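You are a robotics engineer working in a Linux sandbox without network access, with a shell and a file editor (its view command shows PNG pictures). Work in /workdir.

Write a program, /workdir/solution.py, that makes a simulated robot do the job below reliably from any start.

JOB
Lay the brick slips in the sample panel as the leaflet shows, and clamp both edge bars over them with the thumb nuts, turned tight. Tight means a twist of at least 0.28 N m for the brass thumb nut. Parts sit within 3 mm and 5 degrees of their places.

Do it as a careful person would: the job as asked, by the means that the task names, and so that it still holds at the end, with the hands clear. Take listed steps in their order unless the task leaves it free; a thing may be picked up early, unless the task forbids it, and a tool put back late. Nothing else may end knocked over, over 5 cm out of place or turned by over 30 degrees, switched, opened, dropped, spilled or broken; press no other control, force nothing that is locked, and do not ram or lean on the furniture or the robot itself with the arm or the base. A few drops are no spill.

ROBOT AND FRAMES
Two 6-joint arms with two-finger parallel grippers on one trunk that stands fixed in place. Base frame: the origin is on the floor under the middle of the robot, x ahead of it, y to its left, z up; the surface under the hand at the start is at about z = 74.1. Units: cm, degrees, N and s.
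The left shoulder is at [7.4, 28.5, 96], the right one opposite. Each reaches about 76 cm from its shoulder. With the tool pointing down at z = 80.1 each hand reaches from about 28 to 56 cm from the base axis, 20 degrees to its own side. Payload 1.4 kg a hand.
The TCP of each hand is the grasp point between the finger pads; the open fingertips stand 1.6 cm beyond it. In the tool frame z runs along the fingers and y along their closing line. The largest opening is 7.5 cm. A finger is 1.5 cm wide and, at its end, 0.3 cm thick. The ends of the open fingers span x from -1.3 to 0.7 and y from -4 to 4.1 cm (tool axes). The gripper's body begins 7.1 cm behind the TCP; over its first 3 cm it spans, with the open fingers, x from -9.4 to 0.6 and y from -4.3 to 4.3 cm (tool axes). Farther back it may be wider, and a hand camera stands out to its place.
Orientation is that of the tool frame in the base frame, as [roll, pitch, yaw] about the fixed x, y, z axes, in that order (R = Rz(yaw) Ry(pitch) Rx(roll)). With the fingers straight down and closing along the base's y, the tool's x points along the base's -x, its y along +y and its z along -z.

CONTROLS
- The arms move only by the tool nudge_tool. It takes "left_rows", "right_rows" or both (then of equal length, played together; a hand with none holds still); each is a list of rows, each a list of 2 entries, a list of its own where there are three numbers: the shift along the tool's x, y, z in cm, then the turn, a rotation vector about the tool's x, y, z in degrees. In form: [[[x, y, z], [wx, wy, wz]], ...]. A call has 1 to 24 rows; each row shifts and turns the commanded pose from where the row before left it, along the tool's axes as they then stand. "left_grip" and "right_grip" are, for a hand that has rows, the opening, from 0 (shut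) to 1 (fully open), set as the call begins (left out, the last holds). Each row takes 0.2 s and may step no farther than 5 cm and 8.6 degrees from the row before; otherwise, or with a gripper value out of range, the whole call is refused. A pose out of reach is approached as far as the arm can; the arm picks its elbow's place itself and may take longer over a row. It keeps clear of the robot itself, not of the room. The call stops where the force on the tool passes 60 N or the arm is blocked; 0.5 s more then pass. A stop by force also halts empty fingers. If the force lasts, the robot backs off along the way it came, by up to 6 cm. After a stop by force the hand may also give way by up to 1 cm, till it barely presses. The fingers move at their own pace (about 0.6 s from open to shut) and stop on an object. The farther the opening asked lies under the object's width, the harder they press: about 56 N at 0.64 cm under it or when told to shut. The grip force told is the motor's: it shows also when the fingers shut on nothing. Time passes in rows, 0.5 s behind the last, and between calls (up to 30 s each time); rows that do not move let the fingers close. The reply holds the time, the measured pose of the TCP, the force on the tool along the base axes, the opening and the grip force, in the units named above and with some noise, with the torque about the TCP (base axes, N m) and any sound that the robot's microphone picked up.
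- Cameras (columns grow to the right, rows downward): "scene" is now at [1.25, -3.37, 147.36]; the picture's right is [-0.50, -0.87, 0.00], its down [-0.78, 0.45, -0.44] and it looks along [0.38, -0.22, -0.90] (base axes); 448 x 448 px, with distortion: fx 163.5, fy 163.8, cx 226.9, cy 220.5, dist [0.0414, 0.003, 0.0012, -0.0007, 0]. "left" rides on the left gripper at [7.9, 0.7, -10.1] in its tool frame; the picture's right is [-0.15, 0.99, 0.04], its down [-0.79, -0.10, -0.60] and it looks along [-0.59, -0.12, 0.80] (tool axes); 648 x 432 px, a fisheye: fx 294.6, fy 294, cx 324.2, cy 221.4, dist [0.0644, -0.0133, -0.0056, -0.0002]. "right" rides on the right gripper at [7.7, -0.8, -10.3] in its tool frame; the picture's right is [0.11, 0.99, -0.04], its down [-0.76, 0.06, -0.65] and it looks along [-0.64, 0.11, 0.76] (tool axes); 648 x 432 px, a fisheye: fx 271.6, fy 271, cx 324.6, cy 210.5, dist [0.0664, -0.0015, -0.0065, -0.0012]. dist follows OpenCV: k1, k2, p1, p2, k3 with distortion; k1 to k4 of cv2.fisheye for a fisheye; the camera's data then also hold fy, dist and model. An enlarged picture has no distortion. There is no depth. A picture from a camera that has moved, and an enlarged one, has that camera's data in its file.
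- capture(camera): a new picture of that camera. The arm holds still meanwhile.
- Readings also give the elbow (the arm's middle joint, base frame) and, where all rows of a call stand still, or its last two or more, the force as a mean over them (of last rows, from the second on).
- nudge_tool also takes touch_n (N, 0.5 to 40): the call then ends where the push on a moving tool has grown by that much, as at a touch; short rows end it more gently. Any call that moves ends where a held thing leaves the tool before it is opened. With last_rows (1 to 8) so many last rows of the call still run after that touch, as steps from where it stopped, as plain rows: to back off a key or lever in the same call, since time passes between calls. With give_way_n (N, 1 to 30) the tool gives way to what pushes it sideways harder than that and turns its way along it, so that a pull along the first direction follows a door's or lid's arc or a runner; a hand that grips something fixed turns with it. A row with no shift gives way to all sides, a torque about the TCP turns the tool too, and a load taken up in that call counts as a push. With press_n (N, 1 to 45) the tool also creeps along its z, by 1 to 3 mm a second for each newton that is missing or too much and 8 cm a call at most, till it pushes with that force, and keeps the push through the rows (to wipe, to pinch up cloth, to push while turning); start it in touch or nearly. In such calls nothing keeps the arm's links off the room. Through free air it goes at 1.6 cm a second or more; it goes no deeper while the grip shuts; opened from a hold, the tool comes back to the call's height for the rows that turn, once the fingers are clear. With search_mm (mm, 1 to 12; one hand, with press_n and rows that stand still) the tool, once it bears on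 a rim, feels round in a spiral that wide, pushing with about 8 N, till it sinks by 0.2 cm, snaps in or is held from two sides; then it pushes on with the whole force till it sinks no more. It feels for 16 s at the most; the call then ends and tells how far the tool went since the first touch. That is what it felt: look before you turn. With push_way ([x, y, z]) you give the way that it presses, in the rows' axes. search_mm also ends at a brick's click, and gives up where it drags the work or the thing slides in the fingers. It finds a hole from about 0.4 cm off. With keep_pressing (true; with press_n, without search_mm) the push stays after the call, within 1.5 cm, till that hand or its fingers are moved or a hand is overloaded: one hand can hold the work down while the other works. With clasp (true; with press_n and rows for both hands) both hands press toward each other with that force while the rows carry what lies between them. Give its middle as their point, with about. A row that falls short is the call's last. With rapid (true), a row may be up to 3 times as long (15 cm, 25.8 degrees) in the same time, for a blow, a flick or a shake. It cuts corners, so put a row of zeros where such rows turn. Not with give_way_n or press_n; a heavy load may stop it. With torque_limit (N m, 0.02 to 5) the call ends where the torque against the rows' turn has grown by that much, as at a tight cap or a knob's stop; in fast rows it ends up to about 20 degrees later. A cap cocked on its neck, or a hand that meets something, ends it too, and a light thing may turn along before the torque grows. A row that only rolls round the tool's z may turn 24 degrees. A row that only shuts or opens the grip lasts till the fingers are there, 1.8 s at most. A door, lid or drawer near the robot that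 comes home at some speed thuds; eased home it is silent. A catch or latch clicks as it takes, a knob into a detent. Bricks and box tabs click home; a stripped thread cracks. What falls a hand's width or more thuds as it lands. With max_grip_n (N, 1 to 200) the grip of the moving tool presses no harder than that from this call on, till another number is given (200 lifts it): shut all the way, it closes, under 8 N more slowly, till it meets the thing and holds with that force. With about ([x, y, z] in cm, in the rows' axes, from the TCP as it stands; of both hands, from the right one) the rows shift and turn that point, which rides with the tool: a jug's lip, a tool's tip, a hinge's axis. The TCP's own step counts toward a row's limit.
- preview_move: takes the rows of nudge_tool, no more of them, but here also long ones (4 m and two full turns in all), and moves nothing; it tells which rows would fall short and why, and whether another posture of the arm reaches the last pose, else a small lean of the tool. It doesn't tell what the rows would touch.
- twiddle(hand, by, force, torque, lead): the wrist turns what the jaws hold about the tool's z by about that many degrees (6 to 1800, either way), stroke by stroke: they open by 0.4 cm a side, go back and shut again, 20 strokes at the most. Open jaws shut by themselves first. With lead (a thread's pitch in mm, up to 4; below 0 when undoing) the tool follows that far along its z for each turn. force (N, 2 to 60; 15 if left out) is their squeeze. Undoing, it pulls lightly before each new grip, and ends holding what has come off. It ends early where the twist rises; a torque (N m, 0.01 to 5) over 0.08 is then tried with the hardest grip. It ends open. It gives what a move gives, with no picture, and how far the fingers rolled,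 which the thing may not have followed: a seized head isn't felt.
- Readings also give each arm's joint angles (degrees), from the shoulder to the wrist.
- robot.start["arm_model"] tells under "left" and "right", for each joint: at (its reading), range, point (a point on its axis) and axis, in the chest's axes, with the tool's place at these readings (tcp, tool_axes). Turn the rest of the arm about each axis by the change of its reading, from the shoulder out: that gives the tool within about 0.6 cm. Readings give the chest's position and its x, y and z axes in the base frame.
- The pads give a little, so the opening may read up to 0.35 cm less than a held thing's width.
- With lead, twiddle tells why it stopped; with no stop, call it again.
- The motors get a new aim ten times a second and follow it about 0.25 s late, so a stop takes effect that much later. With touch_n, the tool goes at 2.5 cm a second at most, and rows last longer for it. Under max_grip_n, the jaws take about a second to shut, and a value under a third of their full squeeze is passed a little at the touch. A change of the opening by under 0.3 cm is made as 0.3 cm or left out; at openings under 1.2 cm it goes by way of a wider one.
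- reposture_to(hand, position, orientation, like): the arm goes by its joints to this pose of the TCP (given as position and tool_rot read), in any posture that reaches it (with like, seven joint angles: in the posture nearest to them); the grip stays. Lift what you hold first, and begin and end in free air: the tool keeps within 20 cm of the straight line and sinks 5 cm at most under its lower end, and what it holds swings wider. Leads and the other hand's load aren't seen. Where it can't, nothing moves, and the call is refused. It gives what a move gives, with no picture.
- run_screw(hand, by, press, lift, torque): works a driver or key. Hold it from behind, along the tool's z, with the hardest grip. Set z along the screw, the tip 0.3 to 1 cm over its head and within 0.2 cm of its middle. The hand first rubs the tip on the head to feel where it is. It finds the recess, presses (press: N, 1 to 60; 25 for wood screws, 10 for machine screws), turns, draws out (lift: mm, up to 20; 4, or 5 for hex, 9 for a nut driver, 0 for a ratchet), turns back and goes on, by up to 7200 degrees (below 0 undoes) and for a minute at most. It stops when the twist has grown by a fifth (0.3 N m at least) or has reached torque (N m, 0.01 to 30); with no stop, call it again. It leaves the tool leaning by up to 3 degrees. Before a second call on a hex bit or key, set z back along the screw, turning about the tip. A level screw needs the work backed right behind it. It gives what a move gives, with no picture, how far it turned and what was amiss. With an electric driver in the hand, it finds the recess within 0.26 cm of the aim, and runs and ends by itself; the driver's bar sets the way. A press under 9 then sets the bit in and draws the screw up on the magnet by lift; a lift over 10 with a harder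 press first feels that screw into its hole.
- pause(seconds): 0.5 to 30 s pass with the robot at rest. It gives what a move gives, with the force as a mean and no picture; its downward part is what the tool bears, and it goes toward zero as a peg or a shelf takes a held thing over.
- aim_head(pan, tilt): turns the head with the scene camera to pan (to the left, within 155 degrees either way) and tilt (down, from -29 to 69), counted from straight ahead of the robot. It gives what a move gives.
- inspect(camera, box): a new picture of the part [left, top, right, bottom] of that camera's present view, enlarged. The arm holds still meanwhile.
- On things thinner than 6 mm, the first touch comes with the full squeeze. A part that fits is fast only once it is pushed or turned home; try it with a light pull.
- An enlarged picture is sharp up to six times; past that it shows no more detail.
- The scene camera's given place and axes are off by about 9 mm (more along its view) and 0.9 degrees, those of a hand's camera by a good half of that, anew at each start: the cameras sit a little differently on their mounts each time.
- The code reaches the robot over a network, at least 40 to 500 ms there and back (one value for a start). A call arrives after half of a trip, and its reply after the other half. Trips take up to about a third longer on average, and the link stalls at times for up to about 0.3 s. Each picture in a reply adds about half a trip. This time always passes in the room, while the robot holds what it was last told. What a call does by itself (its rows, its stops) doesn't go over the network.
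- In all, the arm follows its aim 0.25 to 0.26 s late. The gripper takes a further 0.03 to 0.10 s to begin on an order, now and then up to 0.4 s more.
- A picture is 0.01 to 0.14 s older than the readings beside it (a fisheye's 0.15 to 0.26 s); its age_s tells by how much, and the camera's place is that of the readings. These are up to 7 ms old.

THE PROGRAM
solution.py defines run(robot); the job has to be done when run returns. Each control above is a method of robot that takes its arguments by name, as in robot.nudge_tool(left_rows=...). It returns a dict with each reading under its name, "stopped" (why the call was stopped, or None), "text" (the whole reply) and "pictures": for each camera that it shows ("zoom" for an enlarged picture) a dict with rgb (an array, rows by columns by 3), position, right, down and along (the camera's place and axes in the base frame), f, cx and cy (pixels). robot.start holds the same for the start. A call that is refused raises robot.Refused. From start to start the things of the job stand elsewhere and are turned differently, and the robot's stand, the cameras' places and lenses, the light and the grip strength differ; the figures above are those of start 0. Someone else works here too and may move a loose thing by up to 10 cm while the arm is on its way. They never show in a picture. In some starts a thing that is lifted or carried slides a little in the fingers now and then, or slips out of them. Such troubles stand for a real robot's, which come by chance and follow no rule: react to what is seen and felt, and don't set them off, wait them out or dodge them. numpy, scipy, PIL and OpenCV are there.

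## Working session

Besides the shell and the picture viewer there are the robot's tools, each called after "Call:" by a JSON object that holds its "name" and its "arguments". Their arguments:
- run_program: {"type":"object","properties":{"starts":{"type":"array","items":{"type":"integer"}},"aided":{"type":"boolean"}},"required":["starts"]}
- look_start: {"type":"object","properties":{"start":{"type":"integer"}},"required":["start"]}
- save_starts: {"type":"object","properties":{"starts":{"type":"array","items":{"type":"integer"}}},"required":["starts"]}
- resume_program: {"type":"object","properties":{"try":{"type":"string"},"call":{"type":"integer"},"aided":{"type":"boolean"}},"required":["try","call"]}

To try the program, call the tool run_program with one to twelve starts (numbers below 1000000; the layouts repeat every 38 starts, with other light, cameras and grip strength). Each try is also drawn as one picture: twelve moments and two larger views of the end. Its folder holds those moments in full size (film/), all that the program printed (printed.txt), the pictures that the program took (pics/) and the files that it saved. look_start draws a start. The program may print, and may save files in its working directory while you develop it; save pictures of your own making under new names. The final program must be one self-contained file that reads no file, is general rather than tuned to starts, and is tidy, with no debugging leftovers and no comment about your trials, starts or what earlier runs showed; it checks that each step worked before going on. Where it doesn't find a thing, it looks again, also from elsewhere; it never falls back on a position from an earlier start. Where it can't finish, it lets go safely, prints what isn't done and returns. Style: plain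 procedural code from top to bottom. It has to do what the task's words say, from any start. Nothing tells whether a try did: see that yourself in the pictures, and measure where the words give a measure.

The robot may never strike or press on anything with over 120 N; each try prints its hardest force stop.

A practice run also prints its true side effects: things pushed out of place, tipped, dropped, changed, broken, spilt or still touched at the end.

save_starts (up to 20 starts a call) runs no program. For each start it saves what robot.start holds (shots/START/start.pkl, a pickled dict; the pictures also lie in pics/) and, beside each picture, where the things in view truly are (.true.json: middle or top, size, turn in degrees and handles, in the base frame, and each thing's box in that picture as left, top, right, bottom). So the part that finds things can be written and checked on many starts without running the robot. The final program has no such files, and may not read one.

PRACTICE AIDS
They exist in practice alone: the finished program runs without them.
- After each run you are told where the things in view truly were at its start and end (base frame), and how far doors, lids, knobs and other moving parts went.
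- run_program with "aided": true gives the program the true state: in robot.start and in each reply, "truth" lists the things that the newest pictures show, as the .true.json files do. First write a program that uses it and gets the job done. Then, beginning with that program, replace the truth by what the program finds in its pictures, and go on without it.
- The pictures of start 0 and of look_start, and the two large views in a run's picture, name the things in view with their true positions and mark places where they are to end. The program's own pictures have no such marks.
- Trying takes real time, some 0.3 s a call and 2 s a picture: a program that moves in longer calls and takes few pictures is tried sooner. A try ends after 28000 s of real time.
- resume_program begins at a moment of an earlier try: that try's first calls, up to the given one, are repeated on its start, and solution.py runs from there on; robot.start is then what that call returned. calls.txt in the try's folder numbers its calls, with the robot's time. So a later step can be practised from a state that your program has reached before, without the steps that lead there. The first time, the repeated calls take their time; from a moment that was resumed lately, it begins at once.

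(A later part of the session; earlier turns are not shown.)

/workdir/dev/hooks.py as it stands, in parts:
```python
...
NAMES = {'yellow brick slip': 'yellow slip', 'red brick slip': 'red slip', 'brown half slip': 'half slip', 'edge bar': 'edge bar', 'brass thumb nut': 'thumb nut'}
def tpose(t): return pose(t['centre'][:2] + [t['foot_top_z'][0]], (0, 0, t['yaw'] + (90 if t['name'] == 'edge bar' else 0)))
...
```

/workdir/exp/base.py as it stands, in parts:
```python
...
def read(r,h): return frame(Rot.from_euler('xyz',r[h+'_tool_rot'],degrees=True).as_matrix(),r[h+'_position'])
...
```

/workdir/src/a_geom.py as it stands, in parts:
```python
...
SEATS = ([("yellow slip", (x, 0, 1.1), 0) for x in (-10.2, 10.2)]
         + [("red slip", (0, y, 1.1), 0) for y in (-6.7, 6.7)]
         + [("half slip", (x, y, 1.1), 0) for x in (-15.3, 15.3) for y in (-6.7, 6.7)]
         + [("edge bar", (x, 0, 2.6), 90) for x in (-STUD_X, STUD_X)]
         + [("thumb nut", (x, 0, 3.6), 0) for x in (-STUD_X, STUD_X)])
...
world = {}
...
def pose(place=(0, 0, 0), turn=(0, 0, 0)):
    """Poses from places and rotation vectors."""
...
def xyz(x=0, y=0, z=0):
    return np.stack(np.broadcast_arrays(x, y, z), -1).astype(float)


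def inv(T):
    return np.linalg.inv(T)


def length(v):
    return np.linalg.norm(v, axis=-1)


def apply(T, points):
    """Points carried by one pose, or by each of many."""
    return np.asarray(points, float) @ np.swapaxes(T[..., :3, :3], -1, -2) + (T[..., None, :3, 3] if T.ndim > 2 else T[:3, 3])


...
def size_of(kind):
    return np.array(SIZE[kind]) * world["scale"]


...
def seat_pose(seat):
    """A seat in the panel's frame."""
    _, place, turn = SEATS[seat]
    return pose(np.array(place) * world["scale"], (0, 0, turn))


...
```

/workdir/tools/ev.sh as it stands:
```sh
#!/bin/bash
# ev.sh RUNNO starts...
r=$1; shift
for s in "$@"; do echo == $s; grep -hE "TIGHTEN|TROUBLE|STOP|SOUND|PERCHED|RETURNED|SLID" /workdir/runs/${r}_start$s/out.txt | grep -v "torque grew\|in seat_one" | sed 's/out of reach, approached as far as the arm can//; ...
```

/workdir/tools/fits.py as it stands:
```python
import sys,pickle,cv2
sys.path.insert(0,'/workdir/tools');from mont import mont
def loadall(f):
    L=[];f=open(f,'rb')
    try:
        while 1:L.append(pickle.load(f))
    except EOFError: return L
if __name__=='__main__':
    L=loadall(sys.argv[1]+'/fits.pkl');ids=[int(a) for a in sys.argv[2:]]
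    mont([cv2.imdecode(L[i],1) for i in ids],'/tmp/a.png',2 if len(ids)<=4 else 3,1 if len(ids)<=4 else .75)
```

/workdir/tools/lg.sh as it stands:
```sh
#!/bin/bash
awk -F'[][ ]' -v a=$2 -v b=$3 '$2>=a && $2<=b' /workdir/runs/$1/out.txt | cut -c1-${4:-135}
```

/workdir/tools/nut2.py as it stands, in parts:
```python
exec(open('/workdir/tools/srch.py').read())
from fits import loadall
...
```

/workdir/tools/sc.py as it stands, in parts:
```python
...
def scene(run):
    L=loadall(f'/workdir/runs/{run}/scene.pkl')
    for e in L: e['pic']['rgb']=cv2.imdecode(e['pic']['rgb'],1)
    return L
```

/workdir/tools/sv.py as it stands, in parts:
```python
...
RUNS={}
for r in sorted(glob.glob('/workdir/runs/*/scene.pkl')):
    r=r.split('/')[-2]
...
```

Call:
{"name": "run_program", "arguments": {"starts": [10,11,17,0,1,3,4,5], "aided": true}}

```text
start 10: the program ran to its end; ended at 1150 s after 627 calls; force stops 0; side effects: none; picture: runs/048_start10/film.png
truly, at the start (base frame, cm): sample panel middle [39.5, -21.8, 76.2], turned -97.0 degrees; yellow brick slip middle [36.7, 7.6, 74.8], turned -24.0 degrees; yellow brick slip middle [29.0, -52.8, 74.8], turned 2.0 degrees; red brick slip middle [39.1, 21.6, 74.8], turned 17.0 degrees; red brick slip middle [35.7, -64.5, 74.8], turned 150.0 degrees; brown half slip middle [64.8, -0.9, 74.8], turned 143.0 degrees; brown half slip middle [60.5, 13.5, 74.8], turned 179.0 degrees; brown half slip middle [49.3, -55.0, 74.8], turned 168.0 degrees; brown half slip middle [56.0, -63.6, 74.8], turned 63.0 degrees; edge bar middle [24.6, -11.4, 74.6], turned -2.0 degrees; edge bar middle [23.1, -35.3, 74.6], turned -9.0 degrees; brass thumb nut middle [59.7, -24.7, 74.8], turned 84.0 degrees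; brass thumb nut middle [52.8, -21.5, 74.8], turned 126.0 degrees; fence nut middle [47.5, 37.7, 74.8], turned -110.0 degrees; leaflet middle [73.3, -29.2, 87.2], turned -88.0 degrees; fence nut middle [50.6, 44.0, 74.8], turned -132.0 degrees
truly, at the end (base frame, cm): sample panel middle [39.5, -21.8, 76.2], turned -97.0 degrees; yellow brick slip middle [40.6, -12.3, 75.9], turned -97.0 degrees; yellow brick slip middle [38.3, -31.4, 75.9], turned 83.0 degrees; red brick slip middle [33.2, -20.9, 75.9], turned -97.0 degrees; red brick slip middle [45.8, -22.5, 75.9], turned -97.0 degrees; brown half slip middle [47.5, -8.2, 75.9], turned 83.0 degrees; brown half slip middle [34.9, -6.6, 75.9], turned 83.0 degrees; brown half slip middle [43.9, -36.9, 75.9], turned 83.0 degrees; brown half slip middle [31.4, -35.3, 75.9], turned -97.0 degrees; edge bar middle [37.0, -41.7, 77.1], turned -97.0 degrees; edge bar middle [41.9, -1.9, 77.1], turned -97.0 degrees; brass thumb nut middle [41.9, -1.9, 78.3], turned 42.0 degrees; brass thumb nut middle [37.0, -41.6, 78.3], turned 7.0 degrees; cross screwdriver middle [34.7, 49.8, 75.6], turned 53.0 degrees
A step failed: the yellow slip is not where it was.
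The panel is laid and both thumb nuts are tight.

start 11: the program ran to its end; ended at 1207 s after 649 calls; force stops 0; side effects: none; picture: runs/048_start11/film.png
truly, at the start (base frame, cm): sample panel middle [47.9, -13.1, 75.8], turned 95.0 degrees; yellow brick slip middle [43.7, 36.0, 74.4], turned -169.0 degrees; yellow brick slip middle [51.6, -48.9, 74.4], turned -92.0 degrees; red brick slip middle [39.1, 17.7, 74.4], turned 10.0 degrees; red brick slip middle [41.3, -62.6, 74.4], turned 88.0 degrees; brown half slip middle [55.1, 17.4, 74.4], turned 80.0 degrees; brown half slip middle [76.2, 23.4, 74.4], turned -64.0 degrees; brown half slip middle [67.7, -38.8, 74.4], turned 163.0 degrees; brown half slip middle [68.9, -54.4, 74.4], turned 98.0 degrees; edge bar middle [31.5, 0.7, 74.1], turned 3.0 degrees; edge bar middle [31.6, -23.3, 74.1], turned 7.0 degrees; brass thumb nut middle [65.3, 24.3, 74.4], turned 105.0 degrees; brass thumb nut middle [62.5, -15.3, 74.4], turned -110.0 degrees; fence nut middle [47.1, 48.6, 74.4], turned -132.0 degrees
truly, at the end (base frame, cm): sample panel middle [47.9, -13.0, 75.8], turned 95.0 degrees; yellow brick slip middle [47.0, -2.6, 75.6], turned 95.0 degrees; yellow brick slip middle [48.9, -23.3, 75.6], turned 95.0 degrees; red brick slip middle [54.7, -12.4, 75.6], turned 95.0 degrees; red brick slip middle [41.1, -13.6, 75.6], turned -85.0 degrees; brown half slip middle [39.7, 1.9, 75.6], turned -84.0 degrees; brown half slip middle [53.3, 3.1, 75.6], turned -85.0 degrees; brown half slip middle [42.6, -29.2, 75.6], turned 96.0 degrees; brown half slip middle [56.2, -27.9, 75.6], turned 95.0 degrees; edge bar middle [45.9, 8.4, 76.9], turned 95.0 degrees; edge bar middle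 [49.9, -34.5, 76.9], turned -85.0 degrees; brass thumb nut middle [45.9, 8.5, 78.1], turned -148.0 degrees; brass thumb nut middle [49.9, -34.5, 78.1], turned -155.0 degrees; cross screwdriver middle [31.8, 53.8, 75.1], turned 45.0 degrees
The panel is laid and both thumb nuts are tight.

start 17: the program ran to its end; ended at 1176 s after 618 calls; force stops 0; side effects: none; picture: runs/048_start17/film.png
truly, at the start (base frame, cm): sample panel middle [38.8, -12.5, 76.1], turned -84.0 degrees; yellow brick slip middle [19.5, 22.6, 74.6], turned 92.0 degrees; yellow brick slip middle [32.8, -44.6, 74.6], turned 3.0 degrees; red brick slip middle [32.7, 26.3, 74.6], turned 105.0 degrees; red brick slip middle [37.8, -54.5, 74.6], turned 9.0 degrees; brown half slip middle [57.2, 19.0, 74.6], turned 96.0 degrees; brown half slip middle [48.2, 30.9, 74.6], turned 152.0 degrees; brown half slip middle [59.4, -39.7, 74.6], turned 108.0 degrees; brown half slip middle [63.9, -52.6, 74.6], turned 173.0 degrees; edge bar middle [20.4, -6.0, 74.3], turned 8.0 degrees; edge bar middle [24.8, -28.5, 74.3], turned 3.0 degrees; brass thumb nut middle [54.2, -0.6, 74.6], turned 93.0 degrees; brass thumb nut middle [62.1, -28.8, 74.6], turned 109.0 degrees; leaflet middle [73.9, -11.0, 87.3], turned -86.0 degrees; fence nut middle [35.3, 49.5, 74.5], turned -94.0 degrees
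truly, at the end (base frame, cm): sample panel middle [38.7, -12.5, 76.1], turned -84.0 degrees; yellow brick slip middle [37.7, -2.0, 75.8], turned 96.0 degrees; yellow brick slip middle [39.9, -23.2, 75.8], turned 96.0 degrees; red brick slip middle [45.8, -11.9, 75.8], turned 96.0 degrees; red brick slip middle [31.7, -13.3, 75.8], turned 96.0 degrees; brown half slip middle [30.1, 2.7, 75.8], turned -84.0 degrees; brown half slip middle [44.2, 4.0, 75.8], turned 96.0 degrees; brown half slip middle [33.4, -29.0, 75.8], turned -84.0 degrees; brown half slip middle [47.3, -27.8, 75.8], turned 96.0 degrees; edge bar middle [36.6, 9.5, 77.1], turned 95.0 degrees; edge bar middle [41.0, -34.5, 77.1], turned 96.0 degrees; brass thumb nut middle [36.5, 9.5, 78.4], turned -30.0 degrees; brass thumb nut middle [40.9, -34.5, 78.4], turned -165.0 degrees; cross screwdriver middle [21.9, 58.8, 75.5], turned 124.0 degrees; fence nut middle [35.4, 55.3, 74.5], turned -84.0 degrees; fence nut middle [35.3, 49.5, 74.5], turned -94.0 degrees
The panel is laid and both thumb nuts are tight.

start 0: the program ran to its end; ended at 1268 s after 671 calls; force stops 0; side effects: none; picture: runs/048_start0/film.png
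truly, at the start (base frame, cm): sample panel middle [38.7, -32.9, 76.2], turned -103.0 degrees; yellow brick slip middle [39.0, 1.1, 74.8], turned -132.0 degrees; yellow brick slip middle [29.7, -61.9, 74.8], turned -6.0 degrees; red brick slip middle [41.2, 16.2, 74.8], turned 177.0 degrees; red brick slip middle [25.8, -73.3, 74.8], turned 147.0 degrees; brown half slip middle [52.3, -0.8, 74.8], turned 161.0 degrees; brown half slip middle [55.7, 10.6, 74.8], turned 46.0 degrees; brown half slip middle [54.4, -76.7, 74.8], turned -28.0 degrees; brown half slip middle [50.4, -65.8, 74.8], turned -140.0 degrees; edge bar middle [24.2, -14.0, 74.6], turned -14.0 degrees; edge bar middle [23.4, -35.7, 74.6], turned -15.0 degrees; brass thumb nut middle [53.1, -49.5, 74.8], turned 83.0 degrees; brass thumb nut middle [56.9, -16.5, 74.8], turned 111.0 degrees; fence nut middle [48.9, 30.4, 74.9], turned -96.0 degrees; cross screwdriver middle [36.0, 39.8, 75.6], turned 55.0 degrees
truly, at the end (base frame, cm): sample panel middle [38.7, -32.9, 76.2], turned -103.0 degrees; yellow brick slip middle [40.9, -23.4, 76.0], turned -103.0 degrees; yellow brick slip middle [36.6, -42.6, 76.0], turned -103.0 degrees; red brick slip middle [32.3, -31.5, 76.0], turned 77.0 degrees; red brick slip middle [45.0, -34.3, 76.0], turned -103.0 degrees; brown half slip middle [35.7, -17.2, 76.0], turned 77.0 degrees; brown half slip middle [41.8, -48.8, 76.0], turned 77.0 degrees; brown half slip middle [48.3, -19.9, 76.0], turned 77.0 degrees; brown half slip middle [29.1, -46.0, 76.0], turned -103.0 degrees; edge bar middle [34.2, -52.8, 77.2], turned -103.0 degrees; edge bar middle [43.1, -13.0, 77.2], turned -103.0 degrees; brass thumb nut middle [34.2, -52.9, 78.4], turned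 76.0 degrees; brass thumb nut middle [43.2, -12.9, 78.4], turned -58.0 degrees; cross screwdriver middle [36.0, 39.8, 75.6], turned 55.0 degrees
The panel is laid and both thumb nuts are tight.

start 1: the program ran to its end; ended at 1175 s after 625 calls; force stops 0; side effects: none; picture: runs/048_start1/film.png
truly, at the start (base frame, cm): sample panel middle [42.6, -17.7, 76.9], turned -84.0 degrees; yellow brick slip middle [34.6, 29.2, 75.3], turned 86.0 degrees; yellow brick slip middle [38.9, -58.4, 75.3], turned 16.0 degrees; red brick slip middle [33.5, 13.3, 75.3], turned -1.0 degrees; red brick slip middle [39.3, -47.7, 75.3], turned -1.0 degrees; brown half slip middle [45.6, 26.8, 75.3], turned -179.0 degrees; brown half slip middle [62.5, 18.1, 75.3], turned -18.0 degrees; brown half slip middle [71.1, -43.7, 75.3], turned 169.0 degrees; brown half slip middle [59.6, -58.6, 75.3], turned 84.0 degrees; edge bar middle [24.1, -5.2, 75.0], turned 6.0 degrees; edge bar middle [28.3, -31.0, 75.0], turned 8.0 degrees; brass thumb nut middle [59.0, -15.8, 75.3], turned 70.0 degrees; brass thumb nut middle [60.0, -20.7, 75.3], turned 54.0 degrees; leaflet middle [72.9, -14.7, 88.5], turned -84.0 degrees; fence nut middle [39.2, 45.9, 75.2], turned -129.0 degrees
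truly, at the end (base frame, cm): sample panel middle [42.6, -17.7, 76.9], turned -85.0 degrees; yellow brick slip middle [41.5, -6.8, 76.6], turned -85.0 degrees; yellow brick slip middle [43.6, -28.6, 76.6], turned -85.0 degrees; red brick slip middle [49.8, -17.0, 76.6], turned 95.0 degrees; red brick slip middle [35.5, -18.5, 76.6], turned 95.0 degrees; brown half slip middle [33.8, -1.9, 76.6], turned 95.0 degrees; brown half slip middle [48.2, -0.7, 76.6], turned -84.0 degrees; brown half slip middle [51.4, -33.5, 76.6], turned 96.0 degrees; brown half slip middle [37.0, -34.9, 76.6], turned 95.0 degrees; edge bar middle [40.4, 5.0, 77.9], turned 95.0 degrees; edge bar middle [44.8, -40.5, 77.9], turned 95.0 degrees; brass thumb nut middle [40.5, 5.0, 79.3], turned 15.0 degrees; brass thumb nut middle [44.8, -40.4, 79.3], turned 171.0 degrees; cross screwdriver middle [22.5, 52.2, 76.0], turned 103.0 degrees; fence nut middle [38.5, 52.4, 75.2], turned -25.0 degrees; fence nut middle [39.2, 45.9, 75.2], turned -129.0 degrees
The panel is laid and both thumb nuts are tight.

start 3: the program ran to its end; ended at 1205 s after 617 calls; force stops 0; side effects: none; picture: runs/048_start3/film.png
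truly, at the start (base frame, cm): sample panel middle [38.4, -14.8, 75.8], turned -95.0 degrees; yellow brick slip middle [33.3, 24.9, 74.4], turned -7.0 degrees; yellow brick slip middle [28.5, -45.0, 74.4], turned 8.0 degrees; red brick slip middle [34.3, 15.9, 74.4], turned -12.0 degrees; red brick slip middle [29.4, -61.2, 74.4], turned 142.0 degrees; brown half slip middle [57.2, 7.5, 74.4], turned -113.0 degrees; brown half slip middle [34.4, 36.2, 74.4], turned -109.0 degrees; brown half slip middle [59.3, -42.6, 74.4], turned 7.0 degrees; brown half slip middle [52.2, -57.6, 74.4], turned -150.0 degrees; edge bar middle [24.8, -1.5, 74.1], turned -5.0 degrees; edge bar middle [21.9, -25.5, 74.1], turned -5.0 degrees; brass thumb nut middle [52.1, 17.8, 74.4], turned -47.0 degrees; brass thumb nut middle [36.4, -50.8, 74.4], turned 133.0 degrees; leaflet middle [68.6, -17.3, 86.3], turned -95.0 degrees; fence nut middle [46.3, 46.8, 74.3], turned -141.0 degrees
truly, at the end (base frame, cm): sample panel middle [38.3, -14.8, 75.8], turned -95.0 degrees; yellow brick slip middle [39.1, -4.4, 75.6], turned -95.0 degrees; yellow brick slip middle [37.5, -25.4, 75.6], turned 85.0 degrees; red brick slip middle [31.4, -14.3, 75.6], turned -95.0 degrees; red brick slip middle [45.2, -15.3, 75.6], turned -95.0 degrees; brown half slip middle [30.2, -30.0, 75.6], turned -95.0 degrees; brown half slip middle [32.8, 1.5, 75.6], turned 85.0 degrees; brown half slip middle [46.5, 0.2, 75.6], turned 85.0 degrees; brown half slip middle [43.9, -31.1, 75.6], turned -95.0 degrees; edge bar middle [36.6, -36.5, 76.9], turned -95.0 degrees; edge bar middle [40.1, 6.9, 76.9], turned 86.0 degrees; brass thumb nut middle [40.1, 6.9, 78.2], turned -60.0 degrees; brass thumb nut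 middle [36.6, -36.6, 78.2], turned 37.0 degrees; cross screwdriver middle [38.7, 62.4, 75.1], turned 82.0 degrees
The panel is laid and both thumb nuts are tight.

start 4: the program ran to its end; ended at 1169 s after 597 calls; force stops 0; side effects: none; picture: runs/048_start4/film.png
truly, at the start (base frame, cm): sample panel middle [35.6, -31.4, 75.4], turned -94.0 degrees; yellow brick slip middle [32.1, -61.7, 73.8], turned -180.0 degrees; yellow brick slip middle [36.1, -1.8, 73.8], turned 174.0 degrees; red brick slip middle [34.1, 8.9, 73.8], turned -13.0 degrees; red brick slip middle [24.2, -72.4, 73.8], turned -14.0 degrees; brown half slip middle [32.0, 20.7, 73.8], turned 0.0 degrees; brown half slip middle [56.2, -0.3, 73.8], turned -159.0 degrees; brown half slip middle [56.2, -58.5, 73.8], turned -3.0 degrees; brown half slip middle [44.9, -74.1, 73.8], turned -41.0 degrees; edge bar middle [20.6, -16.6, 73.6], turned -7.0 degrees; edge bar middle [18.9, -44.3, 73.6], turned -9.0 degrees; brass thumb nut middle [56.6, -12.2, 73.8], turned 17.0 degrees; brass thumb nut middle [46.2, -63.6, 73.8], turned 5.0 degrees; fence nut middle [45.8, 29.6, 73.8], turned -123.0 degrees
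truly, at the end (base frame, cm): sample panel middle [35.6, -31.4, 75.4], turned -94.0 degrees; yellow brick slip middle [34.7, -42.1, 75.1], turned 86.0 degrees; yellow brick slip middle [36.4, -20.6, 75.1], turned -94.0 degrees; red brick slip middle [28.5, -30.8, 75.1], turned -95.0 degrees; red brick slip middle [42.7, -31.9, 75.1], turned 86.0 degrees; brown half slip middle [29.8, -14.6, 75.1], turned -94.0 degrees; brown half slip middle [41.4, -48.0, 75.1], turned 86.0 degrees; brown half slip middle [43.9, -15.9, 75.1], turned 85.0 degrees; brown half slip middle [27.2, -46.9, 75.1], turned -95.0 degrees; edge bar middle [37.3, -9.0, 76.4], turned 86.0 degrees; edge bar middle [33.8, -53.8, 76.4], turned 86.0 degrees; brass thumb nut middle [37.3, -9.0, 77.7], turned 27.0 degrees; brass thumb nut middle [33.9, -53.8, 77.7], turned 8.0 degrees; cross screwdriver middle [38.8, 46.7, 74.5], turned 43.0 degrees
The panel is laid and both thumb nuts are tight.

start 5: the program ran to its end; ended at 1226 s after 649 calls; force stops 0; side effects: none; picture: runs/048_start5/film.png
truly, at the start (base frame, cm): sample panel middle [37.0, -19.5, 76.1], turned -95.0 degrees; yellow brick slip middle [28.4, -48.4, 74.6], turned 174.0 degrees; yellow brick slip middle [32.8, 11.8, 74.6], turned 160.0 degrees; red brick slip middle [31.0, 32.5, 74.6], turned 106.0 degrees; red brick slip middle [25.0, -65.1, 74.6], turned -80.0 degrees; brown half slip middle [46.4, 20.5, 74.6], turned 117.0 degrees; brown half slip middle [72.1, 1.6, 74.6], turned -67.0 degrees; brown half slip middle [52.5, -43.1, 74.6], turned 94.0 degrees; brown half slip middle [55.6, -55.4, 74.6], turned 157.0 degrees; edge bar middle [22.2, -4.2, 74.3], turned 2.0 degrees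; edge bar middle [20.0, -28.5, 74.3], turned -2.0 degrees; brass thumb nut middle [54.6, -1.2, 74.6], turned -48.0 degrees; brass thumb nut middle [50.0, -29.0, 74.6], turned -170.0 degrees; leaflet middle [71.0, -28.6, 86.4], turned -89.0 degrees
truly, at the end (base frame, cm): sample panel middle [37.0, -19.5, 76.1], turned -95.0 degrees; yellow brick slip middle [36.0, -29.9, 75.8], turned -95.0 degrees; yellow brick slip middle [37.9, -9.1, 75.8], turned 85.0 degrees; red brick slip middle [30.1, -18.9, 75.8], turned 85.0 degrees; red brick slip middle [43.7, -20.1, 75.8], turned 85.0 degrees; brown half slip middle [31.4, -3.3, 75.8], turned 85.0 degrees; brown half slip middle [45.2, -4.5, 75.8], turned -95.0 degrees; brown half slip middle [42.4, -35.8, 75.8], turned 85.0 degrees; brown half slip middle [28.7, -34.6, 75.8], turned 85.0 degrees; edge bar middle [38.8, 2.2, 77.1], turned 85.0 degrees; edge bar middle [35.0, -41.2, 77.1], turned 85.0 degrees; brass thumb nut middle [38.9, 2.2, 78.4], turned 62.0 degrees; brass thumb nut middle [35.1, -41.2, 78.4], turned 82.0 degrees; cross screwdriver middle [31.7, 57.4, 75.4], turned 95.0 degrees
A step failed: the thumb nut is not where it was.
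The panel is laid and both thumb nuts are tight.
```

```bash
cd /workdir && ls runs/048_start5 && tools/ev.sh 048 10 11 17 0 1 3 4 5 | cut -c1-120; cat > tools/final.py <<'E'
exec(open('/workdir/tools/srch.py').read())
from fits import loadall
for run in sorted(sum([glob.glob('/workdir/runs/%s*'%a) for a in sys.argv[1:]],[])):
    L=loadall(run+'/scene.pkl');tr={}
    for e in L[-4:]:
        for t in e['truth'] or []:
            if 'centre' in t: tr[t['name'],tuple(np.round(t['centre']))]=t
    pan=[t for t in tr.values() if t['name']=='sample panel'][0];P=tpose(pan)
    bars=[t['centre'] for t in tr.values() if t['name']=='brass thumb nut'];world['scale']=pan['size'][0]/45.2
    if len(bars)==2:
        d=np.subtract(*bars);P=pose(P[:3,3],(0,0,np.degrees(np.arctan2(d[1],d[0]))))
    out=[]
    for s,(k,_,_) in enumerate(SEATS):
        c=[np.r_[apply(inv(P@seat_pose(s)),t['centre'])-xyz(z=size_of(k)[2]/2),t['tilt']] for t in tr.values() if NAMES.get(t['name'])==k]
        out.append(min(c,key=lambda v:length(v[:3])) if c else np.full(4,99))
    out=np.array(out);print(run.split('/')[-1],'mm',(10*length(out[:,:3])).round(1),'tilt',out[:,3].max())
E
python3 tools/final.py 048
```

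```text
calls.txt
cases.pkl
film
film.png
fits.pkl
nutcases.pkl
out.txt
pics
printed.txt
scene.pkl
solution.py
states.pkl.gz
== 10
[102 t213] TROUBLE in pick_up the yellow slip is not where it was
[344 t583] SLID right half slip 10 [-9.53  5.5   0.  ] [ 45.79 -57.87]
[519 t908] TIGHTEN True 6 0.08 0.56
[619 t1135] TIGHTEN True 10 0.08 0.55
== 11
[301 t539] SLID right half slip 9 [-11.74   2.49   0.  ] [ 56.44 -53.45]
[350 t621] SLID left half slip 10 [-7.05  9.71  0.  ] [69.08 34.14]
[359 t637] SLID left half slip 9 [-11.   0.   0.] [58.08 33.84]
[530 t958] TIGHTEN True 7 0.060000000000000005 0.5
[641 t1194] TIGHTEN True 8 0.06 0.54
== 17
[113 t241] SLID left yellow slip 10 [ 4.89 -1.04  0.  ] [24.53 21.13]
[401 t702] SLID right edge bar 9 [ 2.6 -1.5  0. ] [23.23 -8.37]
[521 t958] TIGHTEN True 5 0.06 0.57
[610 t1164] TIGHTEN True 8 0.11 0.59
== 0
[165 t300] PERCHED [-0.1  -0.03  0.32 -7.69  0.    0.06] true [-0.08  0.07  0.11  0.  ]
[224 t415] PERCHED [ 0.25  0.08  0.37  0.01 -2.28 -0.26] true [0.15 0.05 0.11 0.  ]
[233 t430] PERCHED [ 0.04 -0.19  0.34 -7.69  0.02  0.19] true [0.05 0.02 0.11 0.  ]
[359 t646] SLID right half slip 10 [-10.94   1.15   0.  ] [ 39.96 -64.74]
[402 t717] SLID right half slip 11 [-8.92  8.03  0.  ] [ 44.87 -68.34]
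[587 t1068] TIGHTEN True 11 0.1 0.55
[663 t1253] TIGHTEN True 10 0.08 0.69
== 1
[295 t532] SLID right half slip 10 [-9.53  5.5   0.  ] [ 50.37 -51.8 ]
[336 t597] SLID right half slip 9 [-10.05  -4.47   0.  ] [ 61.15 -47.62]
[525 t954] TIGHTEN True 6 0.08 0.6
[617 t1161] TIGHTEN True 7 0.07 0.66
== 3
[179 t346] PERCHED [-0.1  -0.02  0.33 -7.2   0.    0.08] true [-0.1   0.01  0.09  0.  ]
[399 t728] SLID right edge bar 9 [ 1.25 11.93  0.  ] [ 23.37 -13.89]
[526 t1003] TIGHTEN True 7 0.08499999999999999 0.73
[609 t1189] TIGHTEN True 8 0.08 0.56
== 4
[394 t691] SLID right edge bar 10 [ 1.25 11.93  0.  ] [21.97 -9.16]
[403 t708] SLID right edge bar 9 [ 1.25 11.93  0.  ] [22.95  0.91]
[417 t746] SLID left edge bar 11 [4.7  6.47 0.  ] [27.21  6.62]
[516 t970] TIGHTEN True 5 0.065 0.57
[589 t1154] TIGHTEN True 5 0.09 0.61
== 5
[332 t606] SLID left half slip 10 [-9.71  7.05  0.  ] [63.01  9.05]
[428 t761] SLID right edge bar 10 [ -0. -12.   0.] [ 21.34 -40.44]
[437 t778] SLID right edge bar 9 [-0. -8.  0.] [ 21.31 -49.36]
[477 t839] TROUBLE in pick_up the thumb nut is not where it was
[551 t1010] TIGHTEN True 11 0.09 0.48
[641 t1210] TIGHTEN True 6 0.07 0.53
048_start0 mm [1.6 1.6 1.2 1.5 1.5 1.8 1.3 1.8 1.2 1.5 1.2 1.2] tilt 0.0
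048_start1 mm [1.2 1.3 1.1 1.8 1.4 1.6 1.4 1.4 1.  0.9 1.3 1.3] tilt 0.0
048_start10 mm [0.7 1.1 0.9 1.4 1.2 1.  0.8 1.3 0.9 0.9 1.3 1.1] tilt 0.0
048_start11 mm [1.3 1.5 1.2 1.2 1.4 1.4 1.3 1.2 1.5 1.7 0.8 0.8] tilt 0.0
048_start17 mm [1.9 1.3 1.8 1.3 1.3 1.4 1.7 0.8 1.2 1.2 0.6 0.6] tilt 0.0
048_start3 mm [1.8 1.2 1.1 1.1 1.1 1.2 1.8 1.6 1.3 1.3 1.5 1.4] tilt 0.0
048_start4 mm [1.8 1.5 1.5 1.6 1.6 2.1 1.7 2.  1.7 1.3 1.1 1.1] tilt 0.0
048_start5 mm [1.4 1.1 1.9 1.  1.4 1.2 1.3 1.7 1.5 1.5 1.3 1.3] tilt 0.0
```

```bash
cd /workdir && tools/lg.sh 048_start5 470 490 200 | grep -v "move\|settle"
```

```text
[472 t823] SURVEY [0, 1, 2, 3, 4, 5, 6, 7, 8, 9] [ 37.69 -19.42  74.35] [('t', [50.6, -28.6]), ('t', [54.8, -1.1])] 
[472 t823] ADVANCE thumb nut
[474 t836]   travel right 2 [ 50.55 -28.61  82.31] [-5. 44. 79. 57. 88. 84.]
[475 t836] NUTSEEN 0 [ 50.95 -28.75   0.06] 0.0 #304 0.71 0.41 0.16 [([54.6, -1.2, 74.6], 0), ([50.0, -29.0, 74.6], 0)]
[477 t839] NUTSEEN 0 [ 50.98 -28.49  -0.02] 0.0 #305 0.04 0.00 0.00 [([54.6, -1.2, 74.6], 0), ([53.5, -35.9, 74.6], 0)]
[477 t839] TROUBLE in pick_up the thumb nut is not where it was
[477 t839] TROUBLE in seat_one the thumb nut is not where it was
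[481 t851]   travel right 2 [  1.49 -55.61  97.6 ] [-101.    7.   98.   76.   88.   -3.]
[485 t851] SURVEY [0, 1, 2, 3, 4, 5, 6, 7, 8, 9] [ 37.69 -19.42  74.35] [('t', [54.1, -35.5]), ('t', [54.8, -1.1])] 
[485 t851] ADVANCE thumb nut
[487 t864]   travel right 2 [ 54.06 -35.52  82.31] [-13.  57.  57.  68.  88.  76.]
[488 t864] NUTSEEN 0 [ 54.47 -35.71   0.01] 0.0 #306 0.79 0.39 0.20 [([54.6, -1.2, 74.6], 0), ([53.5, -35.9, 74.6], 0)]
[490 t866] NUTSEEN 0 [ 54.52 -35.69   0.01] 0.0 #307 0.87 0.00 0.00 [([54.6, -1.2, 74.6], 0), ([53.5, -35.9, 74.6], 0)]
```

Call:
{"name": "run_program", "arguments": {"starts": [14,15,18,19,20,21,22,23,24], "aided": true}}

```text
start 14: the program ran to its end; ended at 1076 s after 598 calls; force stops 0; side effects: none; picture: runs/049_start14/film.png
truly, at the start (base frame, cm): sample panel middle [42.4, -9.7, 75.6], turned -82.0 degrees; yellow brick slip middle [35.8, 39.4, 74.2], turned -157.0 degrees; yellow brick slip middle [34.4, -42.2, 74.2], turned -1.0 degrees; red brick slip middle [41.4, 22.3, 74.2], turned -15.0 degrees; red brick slip middle [32.6, -60.5, 74.2], turned -78.0 degrees; brown half slip middle [56.7, 21.8, 74.2], turned 90.0 degrees; brown half slip middle [55.7, 37.5, 74.2], turned 94.0 degrees; brown half slip middle [58.4, -44.4, 74.2], turned -19.0 degrees; brown half slip middle [45.3, -53.3, 74.2], turned 123.0 degrees; edge bar middle [25.1, 2.0, 74.0], turned -2.0 degrees; edge bar middle [26.8, -20.3, 74.0], turned 3.0 degrees; brass thumb nut middle [47.6, 36.0, 74.2], turned 89.0 degrees; brass thumb nut middle [58.2, -31.7, 74.2], turned 163.0 degrees
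truly, at the end (base frame, cm): sample panel middle [42.3, -9.7, 75.6], turned -82.0 degrees; yellow brick slip middle [40.9, -0.1, 75.4], turned 98.0 degrees; yellow brick slip middle [43.7, -19.5, 75.4], turned 98.0 degrees; red brick slip middle [48.7, -8.8, 75.4], turned -82.0 degrees; red brick slip middle [36.0, -10.7, 75.4], turned 98.0 degrees; brown half slip middle [46.5, 5.7, 75.4], turned -82.0 degrees; brown half slip middle [33.9, 3.8, 75.4], turned 98.0 degrees; brown half slip middle [50.8, -23.3, 75.4], turned 98.0 degrees; brown half slip middle [38.0, -25.2, 75.4], turned -82.0 degrees; edge bar middle [39.5, 10.3, 76.6], turned 98.0 degrees; edge bar middle [45.2, -29.8, 76.6], turned -82.0 degrees; brass thumb nut middle [39.4, 10.4, 77.8], turned -126.0 degrees; brass thumb nut middle [45.2, -29.9, 77.8], turned 7.0 degrees; cross screwdriver middle [34.0, 68.9, 75.0], turned 27.0 degrees
The panel is laid and both thumb nuts are tight.

start 15: the program ran to its end; ended at 1242 s after 704 calls; force stops 0; side effects: none; picture: runs/049_start15/film.png
truly, at the start (base frame, cm): sample panel middle [45.7, -20.6, 75.5], turned 102.0 degrees; yellow brick slip middle [41.0, 8.5, 74.1], turned 11.0 degrees; yellow brick slip middle [43.7, 18.2, 74.1], turned 16.0 degrees; red brick slip middle [39.2, -60.9, 74.1], turned -30.0 degrees; red brick slip middle [44.0, -48.5, 74.1], turned 9.0 degrees; brown half slip middle [53.9, 29.7, 74.1], turned 168.0 degrees; brown half slip middle [32.5, 27.6, 74.1], turned -85.0 degrees; brown half slip middle [72.0, -42.2, 74.1], turned -92.0 degrees; brown half slip middle [62.7, -53.7, 74.1], turned 177.0 degrees; edge bar middle [28.4, -9.9, 73.8], turned 11.0 degrees; edge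 bar middle [30.5, -32.7, 73.8], turned -2.0 degrees; brass thumb nut middle [63.9, 11.0, 74.1], turned 0.0 degrees; brass thumb nut middle [60.6, -43.9, 74.1], turned -98.0 degrees; fence nut middle [41.8, 42.5, 74.1], turned -56.0 degrees; cross screwdriver middle [24.3, 51.9, 74.9], turned 77.0 degrees; fence nut middle [43.7, 50.2, 74.1], turned -108.0 degrees
truly, at the end (base frame, cm): sample panel middle [45.7, -20.7, 75.5], turned 102.0 degrees; yellow brick slip middle [47.7, -30.3, 75.2], turned -78.0 degrees; yellow brick slip middle [43.6, -10.9, 75.2], turned -78.0 degrees; red brick slip middle [39.3, -22.0, 75.2], turned 102.0 degrees; red brick slip middle [52.0, -19.3, 75.2], turned 102.0 degrees; brown half slip middle [48.9, -4.8, 75.2], turned 102.0 degrees; brown half slip middle [36.2, -7.5, 75.2], turned -78.0 degrees; brown half slip middle [55.2, -33.9, 75.2], turned -78.0 degrees; brown half slip middle [42.4, -36.5, 75.2], turned 102.0 degrees; edge bar middle [41.4, -0.5, 76.5], turned 102.0 degrees; edge bar middle [49.9, -40.8, 76.5], turned 102.0 degrees; brass thumb nut middle [41.4, -0.5, 77.7], turned -14.0 degrees; brass thumb nut middle [50.0, -40.8, 77.7], turned 97.0 degrees; cross screwdriver middle [24.3, 51.9, 74.9], turned 77.0 degrees
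The panel is laid and both thumb nuts are tight.

start 18: the program ran to its end; ended at 1426 s after 700 calls; force stops 0; side effects: none; picture: runs/049_start18/film.png
truly, at the start (base frame, cm): sample panel middle [41.4, -18.4, 76.8], turned -93.0 degrees; yellow brick slip middle [41.3, 18.5, 75.2], turned 9.0 degrees; yellow brick slip middle [30.6, -52.7, 75.2], turned 7.0 degrees; red brick slip middle [38.8, 31.8, 75.2], turned 158.0 degrees; red brick slip middle [43.4, -61.3, 75.2], turned 173.0 degrees; brown half slip middle [44.9, 10.0, 75.2], turned 172.0 degrees; brown half slip middle [57.0, 29.4, 75.2], turned -16.0 degrees; brown half slip middle [55.0, -49.6, 75.2], turned 18.0 degrees; brown half slip middle [64.3, -57.8, 75.2], turned 171.0 degrees; edge bar middle [25.4, 2.2, 74.9], turned 0.0 degrees; edge bar middle [25.1, -23.7, 74.9], turned -6.0 degrees; brass thumb nut middle [55.8, -21.9, 75.2], turned 169.0 degrees; brass thumb nut middle [57.0, -7.4, 75.2], turned -145.0 degrees; fence nut middle [47.2, 44.6, 75.2], turned -94.0 degrees; fence nut middle [47.4, 51.1, 75.2], turned -84.0 degrees; handle knob middle [60.7, 49.2, 77.1], turned -54.0 degrees
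truly, at the end (base frame, cm): sample panel middle [41.3, -18.4, 76.8], turned -93.0 degrees; yellow brick slip middle [41.8, -7.5, 76.5], turned -93.0 degrees; yellow brick slip middle [40.7, -29.2, 76.5], turned 87.0 degrees; red brick slip middle [34.3, -18.1, 76.5], turned 87.0 degrees; red brick slip middle [48.5, -18.7, 76.5], turned -93.0 degrees; brown half slip middle [35.0, -1.9, 76.5], turned 87.0 degrees; brown half slip middle [49.3, -2.6, 76.5], turned -93.0 degrees; brown half slip middle [47.6, -34.8, 76.5], turned -93.0 degrees; brown half slip middle [33.4, -34.3, 76.5], turned 87.0 degrees; edge bar middle [40.2, -40.8, 77.8], turned -93.0 degrees; edge bar middle [42.5, 4.1, 77.8], turned 87.0 degrees; brass thumb nut middle [40.2, -40.8, 79.1], turned 139.0 degrees; brass thumb nut middle [42.5, 4.1, 79.1], turned -107.0 degrees; cross screwdriver middle [34.0, 63.1, 75.9], turned 117.0 degrees
A step failed: the arm did not arrive.
A step failed: the arm did not arrive.
A step failed: the arm did not arrive.
A step failed: the arm did not arrive.
The panel is laid and both thumb nuts are tight.

start 19: the program ran to its end; ended at 1501 s after 803 calls; force stops 0; side effects: none; picture: runs/049_start19/film.png
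truly, at the start (base frame, cm): sample panel middle [42.9, -19.6, 76.1], turned -85.0 degrees; yellow brick slip middle [34.1, 24.0, 74.7], turned 146.0 degrees; yellow brick slip middle [42.2, -51.6, 74.7], turned 6.0 degrees; red brick slip middle [46.3, 10.5, 74.7], turned 171.0 degrees; red brick slip middle [29.2, -32.7, 74.7], turned -85.0 degrees; brown half slip middle [63.0, 12.4, 74.7], turned -156.0 degrees; brown half slip middle [52.9, 20.3, 74.7], turned 15.0 degrees; brown half slip middle [53.0, -65.0, 74.7], turned -2.0 degrees; brown half slip middle [61.4, -51.4, 74.7], turned 41.0 degrees; edge bar middle [28.0, -10.8, 74.5], turned 1.0 degrees; edge bar middle [45.2, -57.8, 74.5], turned 93.0 degrees; brass thumb nut middle [61.3, -22.8, 74.7], turned -118.0 degrees; brass thumb nut middle [64.0, -17.0, 74.7], turned 111.0 degrees
truly, at the end (base frame, cm): sample panel middle [30.9, 24.5, 76.1], turned -93.0 degrees; yellow brick slip middle [31.5, 34.2, 75.8], turned 87.0 degrees; yellow brick slip middle [30.2, 14.9, 75.8], turned 87.0 degrees; red brick slip middle [37.2, 24.2, 75.8], turned -93.0 degrees; red brick slip middle [24.6, 24.9, 75.8], turned 86.0 degrees; brown half slip middle [38.1, 38.7, 75.8], turned 87.0 degrees; brown half slip middle [25.3, 39.4, 75.8], turned -94.0 degrees; brown half slip middle [23.7, 10.5, 75.8], turned -93.0 degrees; brown half slip middle [36.3, 9.7, 75.8], turned -93.0 degrees; edge bar middle [29.7, 4.5, 77.0], turned -93.0 degrees; edge bar middle [32.1, 44.5, 77.0], turned 86.0 degrees; brass thumb nut middle [61.4, -23.3, 75.2], turned -46.0 degrees; brass thumb nut middle [29.7, 4.4, 78.3], turned 119.0 degrees; cross screwdriver middle [25.5, 56.5, 75.4], turned 65.0 degrees
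A step failed: the fingers do not get round the half slip.
A step failed: the fingers do not get round the half slip.
A step failed: the fingers do not get round the thumb nut.
A step failed: no loose thumb nut is in sight.
A step failed: no loose thumb nut is in sight.
A step failed: the arm did not arrive.
A step failed: the thumb nut is not in the fingers.
A step failed: no thumb nut can be reached.
A step failed: no thumb nut can be reached.
Giving up: the step failed 6 times.
Not done: 1 x thumb nut

start 20: the program ran to its end; ended at 1395 s after 683 calls; force stops 0; side effects: none; picture: runs/049_start20/film.png
truly, at the start (base frame, cm): sample panel middle [37.4, -19.4, 77.0], turned -87.0 degrees; yellow brick slip middle [35.2, 27.0, 75.6], turned -78.0 degrees; yellow brick slip middle [39.5, -48.6, 75.6], turned 4.0 degrees; red brick slip middle [28.9, 10.6, 75.6], turned 3.0 degrees; red brick slip middle [55.1, -33.8, 75.6], turned 88.0 degrees; brown half slip middle [63.3, 9.4, 75.6], turned -115.0 degrees; brown half slip middle [24.0, 22.0, 75.6], turned 117.0 degrees; brown half slip middle [54.6, -50.8, 75.6], turned 98.0 degrees; brown half slip middle [56.7, -61.1, 75.6], turned -89.0 degrees; edge bar middle [21.9, -8.9, 75.4], turned 4.0 degrees; edge bar middle [21.3, -35.2, 75.4], turned -7.0 degrees; brass thumb nut middle [53.5, -14.2, 75.6], turned 39.0 degrees; brass thumb nut middle [53.7, -8.7, 75.6], turned -8.0 degrees; leaflet middle [70.8, -23.2, 88.3], turned -93.0 degrees
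truly, at the end (base frame, cm): sample panel middle [37.3, -19.4, 77.0], turned -87.0 degrees; yellow brick slip middle [36.9, -10.0, 76.7], turned -87.0 degrees; yellow brick slip middle [37.9, -28.8, 76.7], turned -87.0 degrees; red brick slip middle [31.2, -19.7, 76.7], turned 93.0 degrees; red brick slip middle [43.5, -19.2, 76.7], turned 93.0 degrees; brown half slip middle [42.8, -4.9, 76.7], turned 93.0 degrees; brown half slip middle [30.5, -5.6, 76.7], turned 93.0 degrees; brown half slip middle [31.8, -34.0, 76.7], turned 93.0 degrees; brown half slip middle [44.2, -33.2, 76.7], turned 93.0 degrees; edge bar middle [36.4, 0.2, 77.9], turned 93.0 degrees; edge bar middle [38.3, -39.1, 77.9], turned 93.0 degrees; brass thumb nut middle [38.3, -39.1, 79.1], turned -117.0 degrees; brass thumb nut middle [36.4, 0.2, 79.1], turned -86.0 degrees; cross screwdriver middle [20.4, 50.9, 76.4], turned 91.0 degrees; fence nut middle [35.9, 49.3, 75.7], turned -128.0 degrees; fence nut middle [36.3, 43.7, 75.7], turned -49.0 degrees
A step failed: the panel is not where it was.
The panel is laid and both thumb nuts are tight.

start 21: the program ran to its end; ended at 1285 s after 722 calls; force stops 0; side effects: none; picture: runs/049_start21/film.png
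truly, at the start (base frame, cm): sample panel middle [42.9, -5.7, 77.0], turned -92.0 degrees; yellow brick slip middle [33.0, 39.9, 75.5], turned 126.0 degrees; yellow brick slip middle [39.5, -54.8, 75.5], turned 74.0 degrees; red brick slip middle [41.6, 24.4, 75.5], turned -15.0 degrees; red brick slip middle [57.6, -38.6, 75.5], turned -180.0 degrees; brown half slip middle [64.2, 24.2, 75.5], turned -79.0 degrees; brown half slip middle [65.9, 33.8, 75.5], turned 10.0 degrees; brown half slip middle [35.5, -36.6, 75.5], turned 7.0 degrees; brown half slip middle [54.2, -48.6, 75.5], turned 50.0 degrees; edge bar middle [27.6, 7.9, 75.3], turned 1.0 degrees; edge bar middle [26.9, -17.6, 75.3], turned -3.0 degrees; brass thumb nut middle [56.6, 7.8, 75.5], turned -160.0 degrees; brass thumb nut middle [32.9, -30.7, 75.5], turned 38.0 degrees
truly, at the end (base frame, cm): sample panel middle [42.9, -5.6, 77.0], turned -92.0 degrees; yellow brick slip middle [43.1, 4.5, 76.7], turned 89.0 degrees; yellow brick slip middle [42.5, -15.8, 76.7], turned -92.0 degrees; red brick slip middle [36.1, -5.5, 76.7], turned -92.0 degrees; red brick slip middle [49.5, -5.8, 76.7], turned -92.0 degrees; brown half slip middle [49.9, 9.5, 76.7], turned 88.0 degrees; brown half slip middle [36.6, 9.9, 76.7], turned -91.0 degrees; brown half slip middle [49.1, -21.2, 76.7], turned 89.0 degrees; brown half slip middle [35.8, -20.8, 76.7], turned 88.0 degrees; edge bar middle [43.4, 15.5, 78.0], turned 88.0 degrees; edge bar middle [42.3, -26.8, 78.0], turned -92.0 degrees; brass thumb nut middle [43.5, 15.5, 79.2], turned -57.0 degrees; brass thumb nut middle [42.3, -26.8, 79.2], turned 83.0 degrees; cross screwdriver middle [33.2, 73.1, 76.3], turned 104.0 degrees
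A step failed: the fingers do not get round the thumb nut.
The panel is laid and both thumb nuts are tight.

start 22: the program ran to its end; ended at 1269 s after 749 calls; force stops 0; side effects: none; picture: runs/049_start22/film.png
truly, at the start (base frame, cm): sample panel middle [47.3, -13.9, 75.7], turned -94.0 degrees; yellow brick slip middle [42.0, 22.9, 74.2], turned -5.0 degrees; yellow brick slip middle [35.7, -54.5, 74.2], turned 176.0 degrees; red brick slip middle [36.2, -44.6, 74.2], turned 172.0 degrees; red brick slip middle [43.1, 14.5, 74.2], turned 179.0 degrees; brown half slip middle [58.6, 31.2, 74.2], turned 108.0 degrees; brown half slip middle [39.0, 33.1, 74.2], turned 153.0 degrees; brown half slip middle [56.0, -44.0, 74.2], turned 80.0 degrees; brown half slip middle [63.5, -59.0, 74.2], turned -4.0 degrees; edge bar middle [31.4, 0.0, 73.9], turned -1.0 degrees; edge bar middle [30.9, -22.7, 73.9], turned -6.0 degrees; brass thumb nut middle [60.4, 23.4, 74.2], turned 167.0 degrees; brass thumb nut middle [68.0, -43.7, 74.2], turned 103.0 degrees; cross screwdriver middle [46.5, 56.1, 74.9], turned 109.0 degrees; fence nut middle [56.1, 47.2, 74.1], turned -74.0 degrees; fence nut middle [57.2, 53.0, 74.1], turned -150.0 degrees
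truly, at the end (base frame, cm): sample panel middle [48.3, -13.9, 75.7], turned -87.0 degrees; yellow brick slip middle [47.7, -3.6, 75.4], turned -87.0 degrees; yellow brick slip middle [48.9, -24.2, 75.4], turned -87.0 degrees; red brick slip middle [41.5, -14.2, 75.4], turned -87.0 degrees; red brick slip middle [55.1, -13.5, 75.4], turned -87.0 degrees; brown half slip middle [54.2, 2.0, 75.4], turned 93.0 degrees; brown half slip middle [40.6, 1.3, 75.4], turned 93.0 degrees; brown half slip middle [42.4, -29.8, 75.4], turned 93.0 degrees; brown half slip middle [56.0, -29.0, 75.4], turned 93.0 degrees; edge bar middle [47.1, 7.7, 76.7], turned 93.0 degrees; edge bar middle [49.5, -35.4, 76.7], turned -87.0 degrees; brass thumb nut middle [47.2, 7.7, 78.0], turned 77.0 degrees; brass thumb nut middle [49.5, -35.4, 78.0], turned 41.0 degrees
A step failed: the panel is not where it was.
The panel is laid and both thumb nuts are tight.

start 23: the program ran to its end; ended at 1073 s after 603 calls; force stops 0; side effects: none; picture: runs/049_start23/film.png
truly, at the start (base frame, cm): sample panel middle [39.4, -18.1, 76.9], turned -92.0 degrees; yellow brick slip middle [33.0, -59.4, 75.4], turned -178.0 degrees; yellow brick slip middle [30.4, -49.8, 75.4], turned 8.0 degrees; red brick slip middle [39.3, 13.1, 75.4], turned 6.0 degrees; red brick slip middle [36.0, 26.9, 75.4], turned -143.0 degrees; brown half slip middle [62.6, 16.4, 75.4], turned 33.0 degrees; brown half slip middle [63.3, 27.4, 75.4], turned 27.0 degrees; brown half slip middle [49.8, -49.0, 75.4], turned -155.0 degrees; brown half slip middle [58.6, -62.2, 75.4], turned -96.0 degrees; edge bar middle [23.5, -2.8, 75.1], turned 5.0 degrees; edge bar middle [23.2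, -27.6, 75.1], turned -9.0 degrees; brass thumb nut middle [53.5, -27.3, 75.4], turned 58.0 degrees; brass thumb nut middle [54.9, -35.5, 75.4], turned 141.0 degrees
truly, at the end (base frame, cm): sample panel middle [39.4, -18.1, 76.9], turned -92.0 degrees; yellow brick slip middle [39.1, -28.8, 76.6], turned 88.0 degrees; yellow brick slip middle [39.9, -7.4, 76.6], turned 88.0 degrees; red brick slip middle [46.4, -18.4, 76.6], turned 87.0 degrees; red brick slip middle [32.4, -17.7, 76.6], turned 87.0 degrees; brown half slip middle [47.2, -2.2, 76.6], turned -92.0 degrees; brown half slip middle [33.1, -1.6, 76.6], turned -92.0 degrees; brown half slip middle [45.7, -34.4, 76.6], turned 88.0 degrees; brown half slip middle [31.7, -34.0, 76.6], turned -92.0 degrees; edge bar middle [40.4, 4.2, 77.9], turned 87.0 degrees; edge bar middle [38.4, -40.4, 77.9], turned -92.0 degrees; brass thumb nut middle [38.5, -40.4, 79.2], turned 149.0 degrees; brass thumb nut middle [40.4, 4.2, 79.2], turned -150.0 degrees; cross screwdriver middle [31.8, 56.6, 76.2], turned 76.0 degrees
The panel is laid and both thumb nuts are tight.

start 24: the program ran to its end; ended at 1203 s after 621 calls; force stops 0; side effects: none; picture: runs/049_start24/film.png
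truly, at the start (base frame, cm): sample panel middle [39.9, -27.8, 76.1], turned -96.0 degrees; yellow brick slip middle [37.2, 1.9, 74.6], turned 178.0 degrees; yellow brick slip middle [44.0, -57.0, 74.6], turned -7.0 degrees; red brick slip middle [49.6, 19.5, 74.6], turned 88.0 degrees; red brick slip middle [26.3, -66.0, 74.6], turned -15.0 degrees; brown half slip middle [59.5, 4.4, 74.6], turned -83.0 degrees; brown half slip middle [33.3, 14.3, 74.6], turned -106.0 degrees; brown half slip middle [64.3, -68.3, 74.6], turned -62.0 degrees; brown half slip middle [52.4, -69.1, 74.6], turned -172.0 degrees; edge bar middle [26.4, -12.8, 74.4], turned -5.0 degrees; edge bar middle [24.5, -35.3, 74.4], turned -8.0 degrees; brass thumb nut middle [58.4, -7.1, 74.6], turned 70.0 degrees; brass thumb nut middle [53.6, -35.9, 74.6], turned -74.0 degrees; leaflet middle [72.0, -25.6, 86.2], turned -92.0 degrees; fence nut middle [48.8, 34.6, 74.7], turned -37.0 degrees; cross screwdriver middle [33.7, 45.9, 75.4], turned 44.0 degrees
truly, at the end (base frame, cm): sample panel middle [39.9, -27.7, 76.1], turned -96.0 degrees; yellow brick slip middle [38.9, -38.2, 75.9], turned 84.0 degrees; yellow brick slip middle [41.1, -17.4, 75.9], turned 84.0 degrees; red brick slip middle [33.2, -27.0, 75.9], turned -96.0 degrees; red brick slip middle [46.7, -28.5, 75.9], turned 84.0 degrees; brown half slip middle [48.4, -13.0, 75.9], turned -96.0 degrees; brown half slip middle [34.8, -11.6, 75.9], turned -96.0 degrees; brown half slip middle [31.5, -42.6, 75.9], turned -96.0 degrees; brown half slip middle [45.1, -43.9, 75.9], turned 84.0 degrees; edge bar middle [37.7, -49.2, 77.1], turned -96.0 degrees; edge bar middle [42.2, -6.3, 77.1], turned -96.0 degrees; brass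 thumb nut middle [42.2, -6.3, 78.4], turned 109.0 degrees; brass thumb nut middle [37.7, -49.2, 78.4], turned -63.0 degrees; cross screwdriver middle [33.7, 45.9, 75.4], turned 44.0 degrees
The panel is laid and both thumb nuts are tight.
```

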